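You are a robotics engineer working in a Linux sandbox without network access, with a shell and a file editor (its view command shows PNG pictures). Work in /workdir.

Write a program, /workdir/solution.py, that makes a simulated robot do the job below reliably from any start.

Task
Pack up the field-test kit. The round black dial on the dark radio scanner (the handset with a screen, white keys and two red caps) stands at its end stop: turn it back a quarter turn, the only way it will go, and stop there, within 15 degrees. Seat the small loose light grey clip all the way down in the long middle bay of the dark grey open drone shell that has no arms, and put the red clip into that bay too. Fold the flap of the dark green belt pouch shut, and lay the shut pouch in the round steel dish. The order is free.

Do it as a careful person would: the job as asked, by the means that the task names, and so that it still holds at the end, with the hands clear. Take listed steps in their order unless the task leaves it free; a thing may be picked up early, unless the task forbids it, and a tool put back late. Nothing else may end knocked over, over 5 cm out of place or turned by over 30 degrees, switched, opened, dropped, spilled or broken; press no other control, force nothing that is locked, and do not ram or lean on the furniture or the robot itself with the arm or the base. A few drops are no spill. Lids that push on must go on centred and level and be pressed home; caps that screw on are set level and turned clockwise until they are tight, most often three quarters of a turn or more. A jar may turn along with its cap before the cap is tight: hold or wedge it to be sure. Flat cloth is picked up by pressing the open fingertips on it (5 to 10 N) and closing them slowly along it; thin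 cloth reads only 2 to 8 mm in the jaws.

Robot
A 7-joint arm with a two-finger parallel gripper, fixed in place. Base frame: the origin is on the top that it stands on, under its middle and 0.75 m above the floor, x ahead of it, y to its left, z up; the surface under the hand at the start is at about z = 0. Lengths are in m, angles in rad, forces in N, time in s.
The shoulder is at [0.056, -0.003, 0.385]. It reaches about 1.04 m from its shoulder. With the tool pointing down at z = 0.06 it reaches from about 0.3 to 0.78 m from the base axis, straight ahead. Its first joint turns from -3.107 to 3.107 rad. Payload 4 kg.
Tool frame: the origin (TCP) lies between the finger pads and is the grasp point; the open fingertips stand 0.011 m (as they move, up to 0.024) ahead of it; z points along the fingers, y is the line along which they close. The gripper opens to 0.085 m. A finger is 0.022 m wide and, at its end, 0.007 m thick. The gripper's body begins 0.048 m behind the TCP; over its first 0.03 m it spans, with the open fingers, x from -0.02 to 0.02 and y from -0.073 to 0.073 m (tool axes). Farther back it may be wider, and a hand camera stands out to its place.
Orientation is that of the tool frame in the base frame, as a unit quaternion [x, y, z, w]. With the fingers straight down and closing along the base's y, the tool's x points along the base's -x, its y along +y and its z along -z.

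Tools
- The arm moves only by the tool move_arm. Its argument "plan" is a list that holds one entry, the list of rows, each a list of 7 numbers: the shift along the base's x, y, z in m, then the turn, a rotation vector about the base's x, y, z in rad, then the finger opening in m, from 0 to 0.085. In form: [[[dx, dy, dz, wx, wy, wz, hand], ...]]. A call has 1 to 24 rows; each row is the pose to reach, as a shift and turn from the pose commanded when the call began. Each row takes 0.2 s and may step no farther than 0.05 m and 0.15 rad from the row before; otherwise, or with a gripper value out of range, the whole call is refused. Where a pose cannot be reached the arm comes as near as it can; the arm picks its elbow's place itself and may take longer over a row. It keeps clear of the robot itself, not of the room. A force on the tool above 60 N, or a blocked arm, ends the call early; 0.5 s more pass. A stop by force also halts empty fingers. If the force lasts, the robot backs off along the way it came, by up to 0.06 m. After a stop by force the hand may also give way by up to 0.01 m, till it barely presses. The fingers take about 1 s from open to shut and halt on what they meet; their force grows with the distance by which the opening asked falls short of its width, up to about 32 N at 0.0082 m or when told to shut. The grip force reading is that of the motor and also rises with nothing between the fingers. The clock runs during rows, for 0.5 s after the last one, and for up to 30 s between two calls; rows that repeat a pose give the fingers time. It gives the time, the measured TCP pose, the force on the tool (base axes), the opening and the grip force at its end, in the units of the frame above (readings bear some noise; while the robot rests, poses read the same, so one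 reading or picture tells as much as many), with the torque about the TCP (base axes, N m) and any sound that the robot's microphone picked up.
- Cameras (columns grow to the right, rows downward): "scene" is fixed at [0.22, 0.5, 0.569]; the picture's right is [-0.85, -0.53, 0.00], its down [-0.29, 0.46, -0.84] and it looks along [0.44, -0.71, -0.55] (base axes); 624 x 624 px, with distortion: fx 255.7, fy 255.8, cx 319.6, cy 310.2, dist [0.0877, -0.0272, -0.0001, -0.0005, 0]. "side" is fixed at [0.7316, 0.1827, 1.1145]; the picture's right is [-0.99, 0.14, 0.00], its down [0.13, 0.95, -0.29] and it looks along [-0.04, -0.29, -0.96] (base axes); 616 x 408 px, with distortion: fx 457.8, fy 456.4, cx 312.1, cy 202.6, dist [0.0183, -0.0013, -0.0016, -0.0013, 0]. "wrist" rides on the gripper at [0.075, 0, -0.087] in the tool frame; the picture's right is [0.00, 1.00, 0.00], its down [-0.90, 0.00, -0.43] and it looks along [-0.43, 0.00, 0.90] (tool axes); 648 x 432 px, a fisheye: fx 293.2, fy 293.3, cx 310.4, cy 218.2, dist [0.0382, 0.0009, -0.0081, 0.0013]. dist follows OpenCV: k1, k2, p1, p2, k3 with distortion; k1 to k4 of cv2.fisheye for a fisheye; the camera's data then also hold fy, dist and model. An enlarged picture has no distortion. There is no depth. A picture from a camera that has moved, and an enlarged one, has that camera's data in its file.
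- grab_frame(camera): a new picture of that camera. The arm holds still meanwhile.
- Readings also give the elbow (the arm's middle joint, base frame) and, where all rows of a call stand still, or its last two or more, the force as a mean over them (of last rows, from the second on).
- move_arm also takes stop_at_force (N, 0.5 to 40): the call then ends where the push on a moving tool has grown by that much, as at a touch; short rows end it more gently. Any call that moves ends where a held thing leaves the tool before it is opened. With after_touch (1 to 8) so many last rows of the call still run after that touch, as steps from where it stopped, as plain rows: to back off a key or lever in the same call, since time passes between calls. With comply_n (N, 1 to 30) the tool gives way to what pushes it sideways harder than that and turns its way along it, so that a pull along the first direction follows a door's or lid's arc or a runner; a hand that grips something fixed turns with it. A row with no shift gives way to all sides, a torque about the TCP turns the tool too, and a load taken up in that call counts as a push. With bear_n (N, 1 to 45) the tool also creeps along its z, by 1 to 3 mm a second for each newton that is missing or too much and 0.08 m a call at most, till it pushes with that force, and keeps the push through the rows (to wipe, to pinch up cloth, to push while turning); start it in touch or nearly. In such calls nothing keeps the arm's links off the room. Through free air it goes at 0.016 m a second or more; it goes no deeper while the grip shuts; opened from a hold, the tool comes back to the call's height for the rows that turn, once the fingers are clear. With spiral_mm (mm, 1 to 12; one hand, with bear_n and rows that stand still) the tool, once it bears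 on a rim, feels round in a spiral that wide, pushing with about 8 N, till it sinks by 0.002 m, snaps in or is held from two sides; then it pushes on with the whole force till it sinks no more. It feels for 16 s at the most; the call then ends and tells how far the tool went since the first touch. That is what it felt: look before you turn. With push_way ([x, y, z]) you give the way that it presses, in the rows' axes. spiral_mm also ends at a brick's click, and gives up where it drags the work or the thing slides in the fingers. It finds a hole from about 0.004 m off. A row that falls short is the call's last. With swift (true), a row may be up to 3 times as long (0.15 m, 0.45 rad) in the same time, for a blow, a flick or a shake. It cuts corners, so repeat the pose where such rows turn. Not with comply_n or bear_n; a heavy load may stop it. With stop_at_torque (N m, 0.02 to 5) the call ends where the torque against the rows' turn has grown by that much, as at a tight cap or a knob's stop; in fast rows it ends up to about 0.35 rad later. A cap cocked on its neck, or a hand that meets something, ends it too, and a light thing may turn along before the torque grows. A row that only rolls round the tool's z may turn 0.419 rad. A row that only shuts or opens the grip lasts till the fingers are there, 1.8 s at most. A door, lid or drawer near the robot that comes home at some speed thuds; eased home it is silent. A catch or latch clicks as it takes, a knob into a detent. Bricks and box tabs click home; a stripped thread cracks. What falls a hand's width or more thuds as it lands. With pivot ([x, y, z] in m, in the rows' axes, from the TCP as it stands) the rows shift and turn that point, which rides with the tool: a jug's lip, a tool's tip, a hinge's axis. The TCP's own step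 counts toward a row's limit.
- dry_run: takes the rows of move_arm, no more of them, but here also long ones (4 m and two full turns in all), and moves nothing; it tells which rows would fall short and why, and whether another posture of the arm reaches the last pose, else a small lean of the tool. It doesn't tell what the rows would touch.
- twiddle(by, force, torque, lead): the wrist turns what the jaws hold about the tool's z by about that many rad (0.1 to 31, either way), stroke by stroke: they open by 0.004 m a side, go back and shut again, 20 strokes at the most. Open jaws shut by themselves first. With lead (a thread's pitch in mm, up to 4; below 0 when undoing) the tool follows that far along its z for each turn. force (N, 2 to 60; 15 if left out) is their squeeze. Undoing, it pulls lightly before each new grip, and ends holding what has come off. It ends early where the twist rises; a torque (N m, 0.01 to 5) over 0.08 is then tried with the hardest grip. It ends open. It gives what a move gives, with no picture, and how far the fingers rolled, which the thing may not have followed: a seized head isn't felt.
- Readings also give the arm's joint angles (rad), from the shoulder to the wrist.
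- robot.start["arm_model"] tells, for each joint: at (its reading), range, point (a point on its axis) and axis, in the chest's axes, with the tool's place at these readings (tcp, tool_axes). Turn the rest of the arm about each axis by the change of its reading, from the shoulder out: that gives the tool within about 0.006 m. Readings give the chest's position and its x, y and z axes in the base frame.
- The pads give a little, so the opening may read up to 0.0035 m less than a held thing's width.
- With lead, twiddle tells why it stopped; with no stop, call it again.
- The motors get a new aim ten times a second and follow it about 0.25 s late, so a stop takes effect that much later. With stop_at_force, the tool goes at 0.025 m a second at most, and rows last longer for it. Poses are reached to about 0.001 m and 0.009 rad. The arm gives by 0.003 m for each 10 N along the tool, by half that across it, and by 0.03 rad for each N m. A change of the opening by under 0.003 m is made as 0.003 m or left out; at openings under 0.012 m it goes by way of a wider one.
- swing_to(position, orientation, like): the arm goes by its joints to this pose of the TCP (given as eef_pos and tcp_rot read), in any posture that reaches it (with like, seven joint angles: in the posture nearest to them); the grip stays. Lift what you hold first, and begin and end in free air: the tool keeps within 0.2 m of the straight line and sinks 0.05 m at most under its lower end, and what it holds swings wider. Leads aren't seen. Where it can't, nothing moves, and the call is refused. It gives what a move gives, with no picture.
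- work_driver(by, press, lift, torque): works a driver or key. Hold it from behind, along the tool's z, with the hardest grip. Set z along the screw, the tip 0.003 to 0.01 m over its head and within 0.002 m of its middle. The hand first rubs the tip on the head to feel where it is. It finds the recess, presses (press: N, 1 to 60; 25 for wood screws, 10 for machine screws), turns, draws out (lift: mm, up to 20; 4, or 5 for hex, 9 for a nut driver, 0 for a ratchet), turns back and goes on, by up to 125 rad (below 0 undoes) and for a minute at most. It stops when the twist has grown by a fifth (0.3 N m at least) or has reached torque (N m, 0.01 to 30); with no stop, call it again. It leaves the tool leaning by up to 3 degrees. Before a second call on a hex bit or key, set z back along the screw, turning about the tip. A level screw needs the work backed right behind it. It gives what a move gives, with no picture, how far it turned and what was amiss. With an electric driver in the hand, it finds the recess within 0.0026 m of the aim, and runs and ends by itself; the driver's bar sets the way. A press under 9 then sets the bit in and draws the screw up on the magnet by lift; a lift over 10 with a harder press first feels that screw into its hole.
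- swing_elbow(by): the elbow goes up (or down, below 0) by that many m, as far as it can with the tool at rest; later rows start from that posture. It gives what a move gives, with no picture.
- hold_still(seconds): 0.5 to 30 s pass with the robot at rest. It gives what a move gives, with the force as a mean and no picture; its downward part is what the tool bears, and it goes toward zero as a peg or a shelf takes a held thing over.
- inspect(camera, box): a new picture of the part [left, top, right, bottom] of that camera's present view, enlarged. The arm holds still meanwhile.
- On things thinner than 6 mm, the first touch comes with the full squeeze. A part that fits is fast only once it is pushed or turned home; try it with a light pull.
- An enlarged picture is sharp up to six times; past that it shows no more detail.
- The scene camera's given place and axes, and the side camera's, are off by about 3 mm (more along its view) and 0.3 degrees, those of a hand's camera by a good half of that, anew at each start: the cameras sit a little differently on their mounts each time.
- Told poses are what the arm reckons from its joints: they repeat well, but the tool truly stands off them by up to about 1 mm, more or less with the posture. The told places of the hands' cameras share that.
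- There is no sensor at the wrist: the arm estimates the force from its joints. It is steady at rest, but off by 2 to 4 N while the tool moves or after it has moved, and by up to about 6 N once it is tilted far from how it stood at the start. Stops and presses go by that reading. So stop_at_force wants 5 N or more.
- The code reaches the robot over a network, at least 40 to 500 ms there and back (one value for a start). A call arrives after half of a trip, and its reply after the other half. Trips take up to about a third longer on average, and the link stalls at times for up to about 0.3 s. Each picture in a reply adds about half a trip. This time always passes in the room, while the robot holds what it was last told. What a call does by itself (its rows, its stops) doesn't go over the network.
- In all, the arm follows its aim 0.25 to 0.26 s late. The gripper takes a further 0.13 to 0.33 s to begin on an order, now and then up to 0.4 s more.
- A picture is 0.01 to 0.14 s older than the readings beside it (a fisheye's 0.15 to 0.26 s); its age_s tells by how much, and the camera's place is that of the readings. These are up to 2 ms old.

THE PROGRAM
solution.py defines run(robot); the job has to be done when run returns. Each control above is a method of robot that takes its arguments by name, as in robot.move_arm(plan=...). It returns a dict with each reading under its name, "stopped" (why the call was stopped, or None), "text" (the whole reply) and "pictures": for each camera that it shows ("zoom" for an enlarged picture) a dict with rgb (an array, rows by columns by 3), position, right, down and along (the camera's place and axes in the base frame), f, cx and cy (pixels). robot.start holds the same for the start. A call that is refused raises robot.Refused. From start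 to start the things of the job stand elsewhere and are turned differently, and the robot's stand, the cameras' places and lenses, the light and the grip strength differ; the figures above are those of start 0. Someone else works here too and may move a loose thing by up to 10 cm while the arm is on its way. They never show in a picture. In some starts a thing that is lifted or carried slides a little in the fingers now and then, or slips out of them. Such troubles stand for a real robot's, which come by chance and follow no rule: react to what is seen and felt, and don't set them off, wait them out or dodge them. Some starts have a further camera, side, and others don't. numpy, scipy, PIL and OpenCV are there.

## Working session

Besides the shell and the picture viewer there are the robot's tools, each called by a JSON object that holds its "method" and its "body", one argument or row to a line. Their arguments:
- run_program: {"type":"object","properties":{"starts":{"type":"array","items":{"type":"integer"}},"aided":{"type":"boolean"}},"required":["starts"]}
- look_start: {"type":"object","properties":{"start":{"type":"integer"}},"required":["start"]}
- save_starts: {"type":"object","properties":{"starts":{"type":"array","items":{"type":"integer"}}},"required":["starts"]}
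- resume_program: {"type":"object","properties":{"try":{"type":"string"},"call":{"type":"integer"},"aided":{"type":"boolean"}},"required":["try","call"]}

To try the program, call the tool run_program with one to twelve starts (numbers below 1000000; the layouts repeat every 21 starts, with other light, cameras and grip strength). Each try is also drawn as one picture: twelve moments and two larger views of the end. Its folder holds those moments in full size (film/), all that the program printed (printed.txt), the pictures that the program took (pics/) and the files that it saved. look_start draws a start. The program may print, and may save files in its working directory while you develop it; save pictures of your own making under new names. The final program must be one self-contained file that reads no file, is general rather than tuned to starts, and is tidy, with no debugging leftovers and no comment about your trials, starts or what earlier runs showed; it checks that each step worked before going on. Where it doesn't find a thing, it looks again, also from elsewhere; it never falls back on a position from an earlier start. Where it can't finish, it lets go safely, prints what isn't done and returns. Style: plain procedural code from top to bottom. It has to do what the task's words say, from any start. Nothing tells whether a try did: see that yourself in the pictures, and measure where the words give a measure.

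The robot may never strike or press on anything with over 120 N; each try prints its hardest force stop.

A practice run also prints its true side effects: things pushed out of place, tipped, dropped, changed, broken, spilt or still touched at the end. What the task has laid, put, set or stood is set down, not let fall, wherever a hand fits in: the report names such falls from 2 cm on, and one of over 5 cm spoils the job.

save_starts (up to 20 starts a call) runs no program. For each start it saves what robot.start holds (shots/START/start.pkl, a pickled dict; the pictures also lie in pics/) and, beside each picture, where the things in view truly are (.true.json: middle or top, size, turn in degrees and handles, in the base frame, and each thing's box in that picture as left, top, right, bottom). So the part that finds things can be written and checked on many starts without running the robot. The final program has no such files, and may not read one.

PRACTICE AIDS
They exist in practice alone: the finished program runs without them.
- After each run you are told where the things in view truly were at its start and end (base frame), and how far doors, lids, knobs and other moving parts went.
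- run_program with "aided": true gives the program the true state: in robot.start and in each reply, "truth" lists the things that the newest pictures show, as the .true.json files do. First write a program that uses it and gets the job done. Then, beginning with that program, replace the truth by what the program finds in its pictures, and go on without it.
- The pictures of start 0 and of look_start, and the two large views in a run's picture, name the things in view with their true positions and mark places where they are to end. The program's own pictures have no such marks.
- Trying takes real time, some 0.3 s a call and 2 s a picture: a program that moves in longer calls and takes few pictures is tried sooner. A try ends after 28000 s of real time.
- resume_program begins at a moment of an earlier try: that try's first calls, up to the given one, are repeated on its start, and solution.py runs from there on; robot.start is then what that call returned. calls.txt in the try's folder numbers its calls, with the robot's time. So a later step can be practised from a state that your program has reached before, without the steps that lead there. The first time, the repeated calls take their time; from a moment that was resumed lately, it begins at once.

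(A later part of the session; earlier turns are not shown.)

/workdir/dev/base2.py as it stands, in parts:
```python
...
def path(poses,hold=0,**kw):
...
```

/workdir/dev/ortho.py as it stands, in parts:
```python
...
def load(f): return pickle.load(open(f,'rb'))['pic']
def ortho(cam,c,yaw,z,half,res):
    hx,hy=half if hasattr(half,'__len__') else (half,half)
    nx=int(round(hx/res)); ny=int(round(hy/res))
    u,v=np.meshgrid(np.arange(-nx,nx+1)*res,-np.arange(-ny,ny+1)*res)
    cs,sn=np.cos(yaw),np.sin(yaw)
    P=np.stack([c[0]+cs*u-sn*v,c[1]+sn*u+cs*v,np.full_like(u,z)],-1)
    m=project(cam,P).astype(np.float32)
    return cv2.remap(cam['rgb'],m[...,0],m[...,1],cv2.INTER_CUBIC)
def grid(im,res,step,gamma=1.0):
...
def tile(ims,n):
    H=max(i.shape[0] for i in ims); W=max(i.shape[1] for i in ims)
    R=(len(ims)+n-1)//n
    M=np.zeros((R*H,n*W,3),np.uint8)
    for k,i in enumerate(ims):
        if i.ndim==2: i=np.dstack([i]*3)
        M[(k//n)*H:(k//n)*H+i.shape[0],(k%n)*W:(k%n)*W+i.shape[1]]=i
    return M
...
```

View /workdir/dev/m1.png

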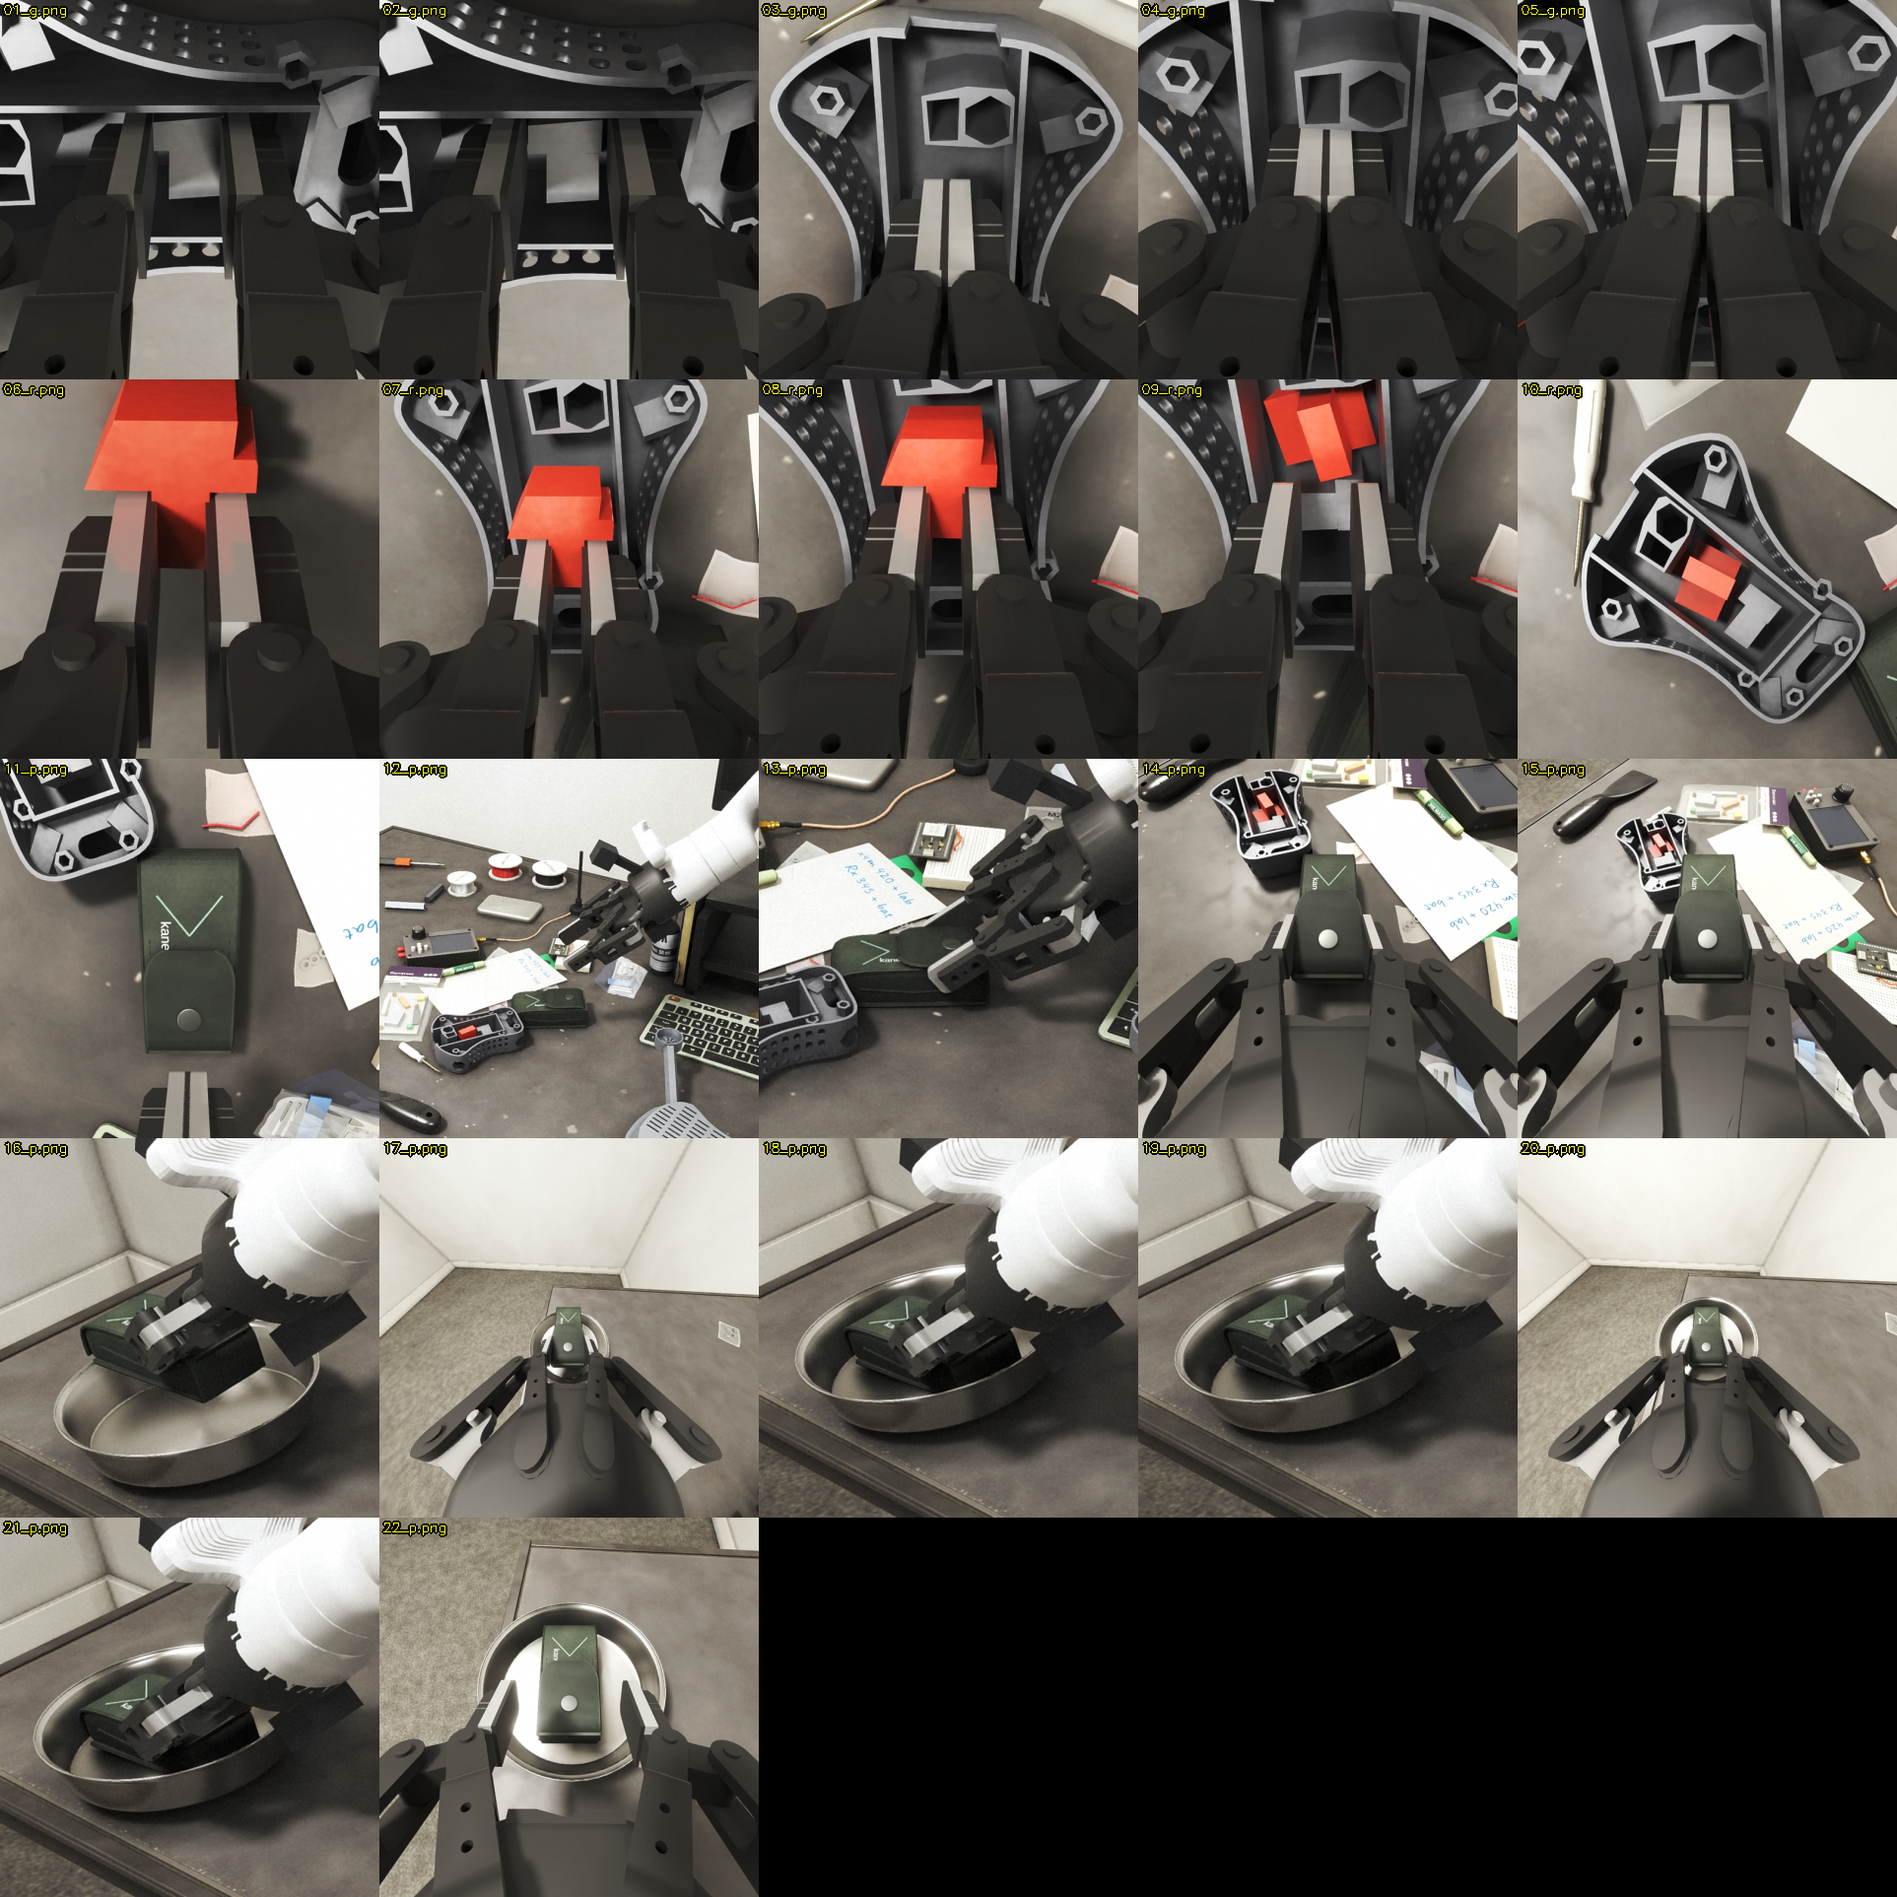

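```bash
cd /workdir && ls && ls dev runs && cat dev/base2.py
```

```text
dev
pics
runs
shots
solution.py
start0
dev:
base.py
base2.py
e1.py
m1.png
m2.png
mont.py
ortho.py
summ.py
tile.py

runs:
003_start0
004_start0
005_start0
006_start0
007_start0
import numpy as np, cv2, pickle, os
from scipy.spatial.transform import Rotation as Rot
class S: pass
CAM=np.array([0.075,0,-0.087])
def heading(a): return np.array([np.cos(a),np.sin(a)])
def wrap(a): return (a+np.pi)%(2*np.pi)-np.pi
def rotm(yaw,lean=(0,0)):
    return (Rot.from_rotvec([lean[1],-lean[0],0])*Rot.from_euler('z',yaw)).as_matrix()@np.diag([1.,-1,-1])
def tip(w): return 0.011+np.sqrt(0.0575**2-(w/2-0.0055)**2)-0.044
def note(r):
    S.last=r
    S.p=np.array(r['eef_pos']); S.R=Rot.from_quat(r['tcp_rot']).as_matrix()
    z=S.R[:,2]; h=np.hypot(z[0],z[1]); S.lean=z[:2]/max(h,1e-9)*np.arctan2(h,-z[2])
    x=Rot.from_rotvec([-S.lean[1],S.lean[0],0]).apply(S.R[:,0])
    S.yaw+=wrap(np.arctan2(x[1],x[0])-S.yaw)
    return r
def init(robot):
    S.robot=robot; j=robot.start['joint angles']; S.yaw=j[0]+j[6]; note(robot.start); S.hand=0.085; S.n=0; S.cp,S.cy,S.cl=S.p,S.yaw,S.lean
def path(poses,hold=0,**kw):
    poses=list(poses)+[poses[-1]]*hold
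    while poses:
        now,poses=poses[:22],poses[22:]
        rows=[[*map(float,p-S.cp),*map(float,Rot.from_matrix(rotm(y,l)@rotm(S.cy,S.cl).T).as_rotvec()),float(S.hand)] for p,y,l in now]
        r=S.robot.move_arm(plan=[rows],**kw)
        if not r['stopped']: S.yaw=now[-1][1]
        note(r)
        if r['stopped'] or np.linalg.norm(S.p-now[-1][0])>0.005:
            S.cp,S.cy,S.cl=S.p,S.yaw,S.lean
            break
        S.cp,S.cy,S.cl=now[-1]
    return r
def move(p=None,yaw=None,lean=None,hand=None,step=0.04,astep=0.13,hold=0,**kw):
    if hand is not None: S.hand=hand
    p=S.cp if p is None else np.asarray(p,float); yaw=S.cy if yaw is None else yaw; lean=S.cl if lean is None else np.asarray(lean,float)
    n=int(max(1,np.ceil(np.linalg.norm(p-S.cp)/step),np.ceil(np.hypot(yaw-S.cy,np.linalg.norm(lean-S.cl))/astep)))
    r=path([(S.cp+(p-S.cp)*t,S.cy+(yaw-S.cy)*t,S.cl+(lean-S.cl)*t) for t in np.arange(1,n+1)/n],hold,**kw)
    print(f"move {np.round(p,4)} y{np.degrees(yaw):.0f} l{np.degrees(np.linalg.norm(lean)):.0f} err {np.round((S.p-p)*1000,1)} {np.degrees(S.yaw-yaw):.1f} F {r['contact_force']} w {r['grip_width']} g {r['gripper_force']} J {np.round(r['joint angles'],2)} t {r['clock']}", (r['stopped'] or '')[:50], r.get('sound',''))
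    return r
def grip(w):
    S.hand=w
    r=note(S.robot.move_arm(plan=[[[0,0,0,0,0,0,float(w)]]]))
    print('grip',w,r['grip_width'],r['gripper_force'],r['contact_force'],r['clock'],r['stopped'] or '')
    return r
def save(name,pic,r=None):
    S.n+=1
    pickle.dump({'pic':pic,'r':{k:v for k,v in (r or S.last).items() if k!='pictures'}},open(f'{S.n:02d}_{name}.pkl','wb'))
    cv2.imwrite(f'{S.n:02d}_{name}.png',pic['rgb'][:,:,::-1])
def project(cam,P):
    P=np.asarray(P,float); d=P-cam['position']
    x=d@cam['right']; y=d@cam['down']; z=d@cam['along']
    m=cam.get('model'); k=cam.get('dist')
    if m=='fisheye':
        r=np.hypot(x,y)+1e-12; t=np.arctan2(r,z); t2=t*t
        s=t*(1+t2*(k[0]+t2*(k[1]+t2*(k[2]+t2*k[3]))))/r; u=x*s; v=y*s
    else:
        u=x/z; v=y/z
        if m=='radial':
            r2=u*u+v*v; g=1+r2*(k[0]+r2*(k[1]+r2*k[4]))
            u,v=u*g+2*k[2]*u*v+k[3]*(r2+2*u*u), v*g+k[2]*(r2+2*v*v)+2*k[3]*u*v
    return np.stack([cam['cx']+cam['f']*u,cam['cy']+cam.get('fy',cam['f'])*v],-1)
def camera(name):
    c=dict(S.robot.start['pictures'][name])
    if name=='wrist':
        R0=Rot.from_quat(S.robot.start['tcp_rot']).as_matrix(); D=S.R@R0.T
        c['position']=S.p+D@(c['position']-S.robot.start['eef_pos'])
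        for k in ('right','down','along'): c[k]=D@c[k]
    return c
def zoom(name,camname,P,size):
    cam=camera(camname)
    c=project(cam,P); h=size/2/np.linalg.norm(np.asarray(P)-cam['position'])*cam['f']
    H,W=cam['rgb'].shape[:2]
    box=[int(max(0,c[0]-h)),int(max(0,c[1]-h)),int(min(W,c[0]+h)),int(min(H,c[1]+h))]
    r=S.robot.inspect(camera=camname,box=box); S.pr=r
    save(name,r['pictures']['zoom'],r); return r
def truth(r,name):
    for t in r['truth']:
        if t['name']==name: return t
def near(yaw,ref,period=2*np.pi): return ref+(yaw-ref+period/2)%period-period/2

def tr(r,*names):
    for n in names:
        t=truth(r,n)
        print('   T',n,t and {k:t[k] for k in ('centre','top','yaw','tilt','now','foot_top_z') if k in t})
```

```bash
cd /workdir && cat dev/e1.py && cat dev/ortho.py && cat dev/tile.py dev/mont.py dev/summ.py
```

```text
def r2(a): return np.array([[np.cos(a),-np.sin(a)],[np.sin(a),np.cos(a)]])
names=('grey printed clip','red printed clip','spare shell bay','printed socket block')
def bay():
    t=truth(S.pr,'spare shell bay'); return np.array(t['top'][:2]),np.radians(t['yaw'])
def run(robot):
    init(robot)
    st=robot.start; S.pr=st
    move([0.5,-0.05,0.25]); move(yaw=0,lean=[0,0])
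    bc,ba=bay()
    # grey
    t=truth(st,'grey printed clip'); a=np.radians(t['yaw']); c=np.array(t['centre'][:2])
    u=a+np.radians(-46.6)
    g=c+r2(a)@np.array([-0.75,0.85])*1e-3+r2(u)@np.array([1.4,-1.15])*1e-3
    yaw=near(u,0,np.pi)
    grip(0.03)
    move([*g,0.1],yaw)
    move([*g,0.010+tip(0.017)],step=0.02); 
    grip(0.0)
    move(S.cp+[0,0,0.04])
    q=bc+r2(ba)@np.array([0.0195,-0.0004])
    move([*q,S.cp[2]],near(ba+np.pi/2,0,np.pi))
    move([*q,0.010+tip(0.017)],step=0.004,stop_at_force=6);tr(zoom('g','wrist',S.p-[0,0,0.01],0.08),*names)
    grip(0.021); tr(zoom('g','wrist',S.p-[0,0,0.01],0.08),*names)
    move(S.cp+[0,0,0.03],step=0.01)
    grip(0.0); bc,ba=bay()
    q=bc+r2(ba)@np.array([-0.0015,-0.0004])
    move([*q,S.cp[2]],near(ba,0,np.pi)); tr(zoom('g','wrist',S.p-[0,0,0.04],0.1),*names)
    move([*q,0.012+tip(0)],step=0.005,stop_at_force=6); tr(zoom('g','wrist',S.p-[0,0,0.01],0.08),*names)
    q=bc+r2(ba)@np.array([0.0155,-0.0004])
    move([*q,S.cp[2]],step=0.003,stop_at_force=6); tr(zoom('g','wrist',S.p-[0,0,0.01],0.08),*names)
    move(S.cp+np.r_[-heading(ba)*0.003,0])
    move(S.cp+[0,0,0.05],step=0.01)
    # red
    t=truth(st,'red printed clip'); a=np.radians(t['yaw']); c=np.array(t['centre'][:2])
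    u=a+np.radians(28)
    o=c+r2(a)@np.array([-0.45,-1.2])*1e-3
    g=o+r2(u)@np.array([14.5,2.5])*1e-3
    turn=wrap(ba-u); bc,ba=bay()
    yaw=min((u+j*np.pi for j in range(-4,5)),key=lambda y:max(abs(y),abs(y+turn)))
    grip(0.022)
    move([*g,0.1],yaw)
    move([*g,0.013+tip(0.009)],step=0.02,stop_at_force=8)
    grip(0.0); tr(zoom('r','wrist',[*g,0.019],0.06),*names)
    move(S.cp+[0,0,0.04])
    q=bc+r2(ba)@np.array([-0.008+0.0104+0.0145,-0.0004+0.0025-0.00075])
    move([*q,S.cp[2]],yaw+turn); tr(zoom('r','wrist',S.p-[0,0,0.03],0.1),*names)
    move([*q,0.016+tip(0.009)],step=0.003,stop_at_force=6);tr(zoom('r','wrist',S.p-[0,0,0.01],0.08),*names)
    move(S.cp+[0,0,0.002])
    grip(0.013); tr(zoom('r','wrist',S.p-[0,0,0.01],0.08),*names)
    move(S.cp+[0,0,0.04],step=0.01)
    move(np.r_[bc,0.23]-rotm(0)@CAM,0); tr(zoom('r','wrist',[*bc,0.03],0.14),*names)
    # flap
    grip(0)
    t=truth(S.pr,'nylon belt pouch'); c=np.array(t['centre'][:2]); a=np.radians(t['yaw']); u=heading(a)
    yaw=near(a+np.pi,0)
    def at(phi,d=0.0):
        x,z=0.036+d,0.0425
        return np.r_[c+u*(0.0505+x*np.cos(phi)-z*np.sin(phi)+0.011),0.002+x*np.sin(phi)+z*np.cos(phi)+tip(0)]
    move(at(0,0.008)+[0,0,0.06],yaw)
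    move(at(0,0.008),step=0.02)
    path([(at(np.radians(ph)),yaw,np.zeros(2)) for ph in range(0,91,5)])
    move(S.cp-[0,0,0.008],step=0.002,stop_at_force=6)
    move(S.cp+[0,0,0.08])
    names2=('nylon belt pouch','pouch flap','steel parts dish')
    tr(zoom('p','wrist',[*c,0.03],0.16),*names2)
    t=truth(S.pr,'nylon belt pouch'); c=np.array(t['centre'][:2]); a=np.radians(t['yaw'])
    h=near(a,np.arctan2(c[1],c[0]-0.06),np.pi); th=np.radians(52)
    def hold(c,h,z=0): 
        l=heading(h)*th
        return np.r_[c-heading(h)*0.015,0.023+z]-rotm(h,l)[:,2]*tip(0.047),h,l
    grip(0.062)
    print(note(robot.swing_elbow(by=0.3))['text'])
    move(*hold(c,h,0.08)); print(S.last['elbow'])
    print(note(robot.swing_elbow(by=0.3))['text'])
    zoom('p','scene',S.p,0.5)
    move(*hold(c,h),step=0.015,stop_at_force=8)
    grip(0.0); tr(zoom('p','scene',S.p,0.25),*names2); zoom('p','wrist',S.p,0.16)
    move(*hold(c,h,0.055)); tr(zoom('p','wrist',S.p,0.16),*names2)
    d=np.array(truth(S.pr,'steel parts dish')['centre'][:2]); b=np.arctan2(d[1],d[0]-0.06)
    move(*hold(d+heading(b)*0.004,b,0.055)); tr(zoom('p','scene',S.p,0.25),*names2); zoom('p','wrist',S.p,0.25)
    move(*hold(d+heading(b)*0.004,b,0.012),step=0.01,stop_at_force=6);tr(zoom('p','scene',S.p,0.25),*names2)
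    move(*hold(d+heading(b)*0.004,b,-0.003),step=0.002,stop_at_force=5);tr(zoom('p','scene',S.p,0.25),*names2); zoom('p','wrist',S.p,0.25)
    grip(0.055); tr(zoom('p','scene',S.p,0.25),*names2)
    move(S.cp+np.r_[-heading(b)*0.02,0.06],step=0.015); tr(zoom('p','wrist',[*d,0.02],0.25),*names2)
import sys; sys.path.insert(0,'/workdir/dev')
from base import *
import glob, json
def load(f): return pickle.load(open(f,'rb'))['pic']
def ortho(cam,c,yaw,z,half,res):
    hx,hy=half if hasattr(half,'__len__') else (half,half)
    nx=int(round(hx/res)); ny=int(round(hy/res))
    u,v=np.meshgrid(np.arange(-nx,nx+1)*res,-np.arange(-ny,ny+1)*res)
    cs,sn=np.cos(yaw),np.sin(yaw)
    P=np.stack([c[0]+cs*u-sn*v,c[1]+sn*u+cs*v,np.full_like(u,z)],-1)
    m=project(cam,P).astype(np.float32)
    return cv2.remap(cam['rgb'],m[...,0],m[...,1],cv2.INTER_CUBIC)
def grid(im,res,step,gamma=1.0):
    im=(255*(im/255.)**gamma).astype(np.uint8)[:,:,::-1].copy(); H,W=im.shape[:2]; o=im.copy()
    n=int(max(H,W)*res/step)
    for k in range(-n,n+1):
        x=int(round(W//2+k*step/res)); y=int(round(H//2-k*step/res))
        col=(0,255,255) if k==0 else (255,255,0)
        cv2.line(o,(x,0),(x,H),col,1); cv2.line(o,(0,y),(W,y),col,1)
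    im=cv2.addWeighted(im,0.75,o,0.25,0)
    for k in range(-n,n+1):
        x=int(round(W//2+k*step/res)); y=int(round(H//2-k*step/res))
        cv2.putText(im,f'{k*step*1000:.0f}',(x-8,12),0,0.38,(0,255,255),1); cv2.putText(im,f'{k*step*1000:.0f}',(2,y+4),0,0.38,(0,255,255),1)
    return im
def tile(ims,n):
    H=max(i.shape[0] for i in ims); W=max(i.shape[1] for i in ims)
    R=(len(ims)+n-1)//n
    M=np.zeros((R*H,n*W,3),np.uint8)
    for k,i in enumerate(ims):
        if i.ndim==2: i=np.dstack([i]*3)
        M[(k//n)*H:(k//n)*H+i.shape[0],(k%n)*W:(k%n)*W+i.shape[1]]=i
    return M
def toolcam(f):
    d=pickle.load(open(f,'rb')); c=dict(d['pic']); R=Rot.from_quat(d['r']['tcp_rot']).as_matrix(); p=np.array(d['r']['eef_pos'])
    c['position']=R.T@(c['position']-p)
    for k in ('right','down','along'): c[k]=R.T@c[k]
    return c
def plane(cam,o,eu,ev,half,res):
    hx,hy=half
    nx=int(round(hx/res)); ny=int(round(hy/res))
    u,v=np.meshgrid(np.arange(-nx,nx+1)*res,-np.arange(-ny,ny+1)*res)
    P=np.asarray(o)+u[...,None]*np.asarray(eu)+v[...,None]*np.asarray(ev)
    m=project(cam,P).astype(np.float32)
    return cv2.remap(cam['rgb'],m[...,0],m[...,1],cv2.INTER_CUBIC)
def toolcam(f):
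    c=dict(load(f)); c['position']=np.array([0.0756,0.0005,-0.0878]); c['right']=np.array([0,1.,0]); c['down']=np.array([-0.9024,0,-0.4308]); c['along']=np.array([-0.4308,0,0.9024])
    return c
import sys, cv2, numpy as np
out=sys.argv[1]; n=int(sys.argv[2]); sz=int(sys.argv[3]); fs=sys.argv[4:]
ims=[]
for f in fs:
    im=cv2.imread(f); s=sz/max(im.shape[:2]); im=cv2.resize(im,None,fx=s,fy=s,interpolation=cv2.INTER_AREA if s<1 else cv2.INTER_CUBIC)
    lab='/'.join(f.split('/')[-2:])[-34:]
    cv2.putText(im,lab,(3,14),0,0.45,(0,0,0),3);cv2.putText(im,lab,(3,14),0,0.45,(0,255,255),1)
    ims.append(im)
H=max(i.shape[0] for i in ims); W=max(i.shape[1] for i in ims)
R=(len(ims)+n-1)//n
M=np.zeros((R*H,n*W,3),np.uint8)
for k,i in enumerate(ims):
    M[(k//n)*H:(k//n)*H+i.shape[0],(k%n)*W:(k%n)*W+i.shape[1]]=i
cv2.imwrite(out,M)
import pickle, sys, cv2, numpy as np
cam=sys.argv[1]; out=sys.argv[2]; ss=[int(a) for a in sys.argv[3:]]
ims=[]
for s in ss:
    st=pickle.load(open(f'shots/{s}/start.pkl','rb'))
    im=st['pictures'][cam]['rgb'][:,:,::-1].copy()
    cv2.putText(im,str(s),(5,25),0,0.8,(0,0,255),2)
    ims.append(im)
H=max(i.shape[0] for i in ims); W=max(i.shape[1] for i in ims)
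n=3
R=(len(ims)+n-1)//n
M=np.zeros((R*H,n*W,3),np.uint8)
for k,i in enumerate(ims):
    M[(k//n)*H:(k//n)*H+i.shape[0],(k%n)*W:(k%n)*W+i.shape[1]]=i
cv2.imwrite(out,M)
import pickle, json, glob, os, sys
import numpy as np
for s in range(40):
    st=pickle.load(open(f'shots/{s}/start.pkl','rb'))
    T={}
    for f in glob.glob(f'shots/{s}/pics/*.true.json'):
        for t in json.load(open(f))['things']: T[t['name']]=t
    def g(n):
        t=T.get(n)
        if not t: return '-'
        c=t.get('centre',t.get('top'))
        return f"{c} y{t.get('yaw')} s{t.get('size','')}"
    print(s, list(st['pictures']), st['eef_pos'], st['tcp_rot'])
    if s<21 or s==21:
      for n in ['scanner tuning dial','grey printed clip','red printed clip','spare shell bay','nylon belt pouch','pouch flap','steel parts dish']:
        print('    ',n,g(n), T.get(n,{}).get('now',''), T.get(n,{}).get('shut_open',''))
```

View /workdir/start0/pics/000_side.png

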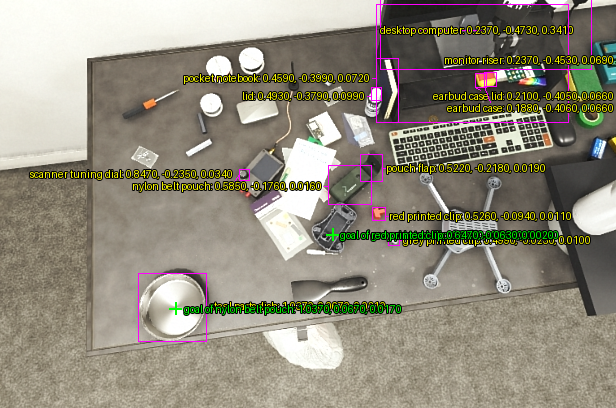

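View /workdir/start0/pics/000_scene.png

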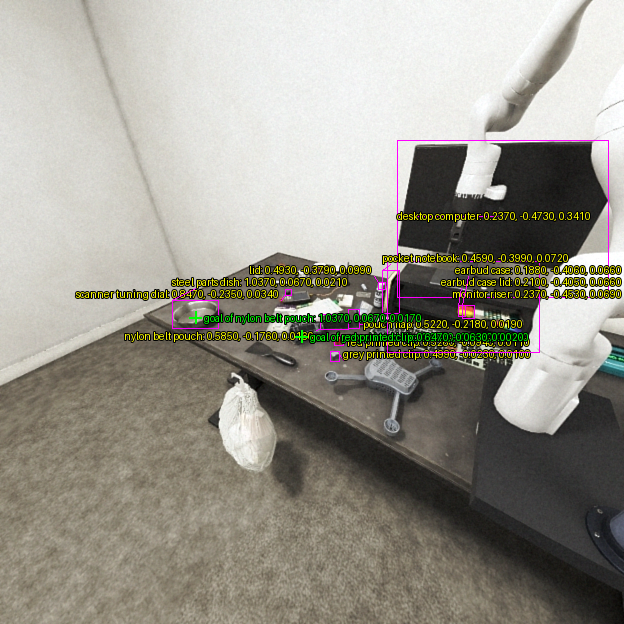

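```bash
cd /workdir && ls runs/007_start0 runs/004_start0 runs/006_start0 && cat runs/005_start0/solution.py | sed -n '85,200p'; python3 - <<'E'
import pickle
st=pickle.load(open('shots/0/start.pkl','rb'))
print(st.keys()); print(st['arm_model'])
E
```

```text
runs/004_start0:
01_grey.pkl
01_grey.png
02_grey.pkl
02_grey.png
03_grey.pkl
03_grey.png
04_grey.pkl
04_grey.png
05_red.pkl
05_red.png
06_red.pkl
06_red.png
07_red.pkl
07_red.png
08_red.pkl
08_red.png
09_shell.pkl
09_shell.png
10_shell.pkl
10_shell.png
11_shell.pkl
11_shell.png
12_shell.pkl
12_shell.png
13_pouch.pkl
13_pouch.png
14_pouch.pkl
14_pouch.png
15_pouch.pkl
15_pouch.png
16_pouch.pkl
16_pouch.png
17_scan.pkl
17_scan.png
18_scan.pkl
18_scan.png
19_scan.pkl
19_scan.png
20_dish.pkl
20_dish.png
21_dish.pkl
21_dish.png
22_scene.pkl
22_scene.png
calls.txt
film
film.png
pics
printed.txt
solution.py

runs/006_start0:
01_fing.pkl
01_fing.png
02_fing.pkl
02_fing.png
03_fing.pkl
03_fing.png
04_g.pkl
04_g.png
05_g.pkl
05_g.png
06_g.pkl
06_g.png
07_g.pkl
07_g.png
08_g.pkl
08_g.png
09_g.pkl
09_g.png
10_g.pkl
10_g.png
11_g.pkl
11_g.png
12_g.pkl
12_g.png
13_r.pkl
13_r.png
14_r.pkl
14_r.png
15_r.pkl
15_r.png
16_r.pkl
16_r.png
17_r.pkl
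17_r.png
18_r.pkl
18_r.png
19_r.pkl
19_r.png
calls.txt
film
film.png
pics
printed.txt
solution.py

runs/007_start0:
01_g.pkl
01_g.png
02_g.pkl
02_g.png
03_g.pkl
03_g.png
04_g.pkl
04_g.png
05_g.pkl
05_g.png
06_r.pkl
06_r.png
07_r.pkl
07_r.png
08_r.pkl
08_r.png
09_r.pkl
09_r.png
10_r.pkl
10_r.png
11_p.pkl
11_p.png
12_p.pkl
12_p.png
13_p.pkl
13_p.png
14_p.pkl
14_p.png
15_p.pkl
15_p.png
16_p.pkl
16_p.png
17_p.pkl
17_p.png
18_p.pkl
18_p.png
19_p.pkl
19_p.png
20_p.pkl
20_p.png
21_p.pkl
21_p.png
22_p.pkl
22_p.png
calls.txt
film
film.png
pics
printed.txt
solution.py
    def at(phi,d=0.0):
        x,z=0.036+d,0.0425
        return np.r_[c+u*(0.0505+x*np.cos(phi)-z*np.sin(phi)+0.011),0.002+x*np.sin(phi)+z*np.cos(phi)+tip(0)]
    move(at(0,0.008)+[0,0,0.06],yaw)
    move(at(0,0.008),step=0.02)
    for ph in (0,15,30,50,70,85,91):
        r=move(at(np.radians(ph)),step=0.004)
        r=zoom('flap','scene',[0.55,-0.2,0.04],0.2); print(truth(r,'pouch flap'),truth(r,'nylon belt pouch'))
    r=move(S.p-[0,0,0.008],step=0.001,stop_at_force=8); print(r['text'])
    r=zoom('flap','scene',[0.55,-0.2,0.04],0.2); print(truth(r,'pouch flap'),truth(r,'nylon belt pouch'))
    move(S.p+[0,0,0.1])
    r=zoom('flap','wrist',[*c,0.03],0.16); print(truth(r,'pouch flap'),truth(r,'nylon belt pouch'))
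    # dial
    d=np.array(truth(st,'scanner tuning dial')['centre']); d[2]=0.0295
    b=np.arctan2(d[1],d[0]-0.06); th=np.radians(38)
    def pose(a,w=0.02,back=0):
        R=rotm(a,heading(a)*th)
        return d-R[:,2]*(tip(w)+back)+R[:,0]*0.011, a, heading(a)*th
    for k in range(2):
        a0=b-np.radians(22.5)
        grip(0.04)
        p,y,l=pose(a0); move(p+[0,0,0.06],y,l)
        zoom('dial','wrist',d,0.1)
        move(p,y,l,step=0.015)
        zoom('dial','wrist',d,0.06)
        grip(0.016)
        r=zoom('dial','side',d,0.25); print(truth(r,'scanner tuning dial'),truth(r,'radio scanner'))
        r=path([pose(a0+np.radians(45)*t) for t in np.arange(1,16)/15]); print(r['text'])
        r=zoom('dial','wrist',d,0.06); print(truth(r,'scanner tuning dial'),truth(r,'radio scanner'))
        grip(0.04)
        move(S.p+[0,0,0.05])
    r=zoom('dial','wrist',d,0.1); print(truth(r,'scanner tuning dial'),truth(r,'radio scanner'))
dict_keys(['stopped', 'text', 'clock', 'eef_pos', 'tcp_rot', 'contact_force', 'ft_torque', 'grip_width', 'gripper_force', 'joint angles', 'elbow', 'chest position', 'chest axes', 'pictures', 'arm_model'])
{'at': [-0.96691, 0.39218, 0.07034, 1.75388, -0.03176, 0.99641, -2.09248], 'range': [[-3.05433, 3.05433], [-2.19911, 2.19911], [-3.05433, 3.05433], [0.03491, 2.53073], [-3.05433, 3.05433], [-2.04204, 2.04204], [-3.05433, 3.05433]], 'point': [[0.06, 0.0, -0.1283], [0.0556, -0.0031, 0.0], [0.096, -0.0729, 0.1944], [0.1471, -0.1358, 0.3887], [0.2397, -0.2843, 0.2753], [0.2842, -0.3613, 0.2178], [0.2844, -0.3613, 0.0503]], 'axis': [[0.0, 0.0, 1.0], [0.8232, 0.5678, 0.0], [-0.217, 0.3146, -0.9241], [0.858, 0.5129, -0.0269], [-0.4182, 0.7281, 0.5431], [0.8671, 0.4982, -0.0001], [0.0, 0.0003, 1.0]], 'slides': [False, False, False, False, False, False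, False], 'tcp': [0.2844, -0.3613, -0.0917], 'tool_axes': [[-1.0, 0.0001, 0.0], [0.0001, 1.0, -0.0003], [0.0, -0.0003, -1.0]]}
```

```bash
cd /workdir && python3 - <<'E'
import sys; sys.path.insert(0,'dev')
from ortho import *
ims=[]
for f in ['09','10','11','12']:
    d=pickle.load(open(f'runs/004_start0/{f}_shell.pkl','rb')); c=d['pic']
    print(c['position'],c['along'],c['f'],c['rgb'].shape)
    ims.append(grid(ortho(c,(0.647,-0.063),np.radians(-131),0.0305,(0.08,0.055),0.00022),0.00022,0.01,0.7))
cv2.imwrite('dev/m1.png',tile(ims,2))
E
python3 dev/tile.py dev/m2.png 4 400 runs/007_start0/0[1-9]_*.png runs/007_start0/10_r.png
```

```text
[ 0.6465 -0.0624  0.2308] [ 4.313e-01  7.000e-04 -9.022e-01] 637.3 (648, 648, 3)
[ 0.5665 -0.0628  0.2312] [ 4.311e-01  7.000e-04 -9.023e-01] 789.5 (648, 648, 3)
[0.6457 0.0276 0.2304] [ 0.4312  0.001  -0.9023] 519.1 (648, 648, 3)
[ 0.6467 -0.133   0.2315] [ 4.315e-01  6.000e-04 -9.021e-01] 574.4 (648, 648, 3)
```

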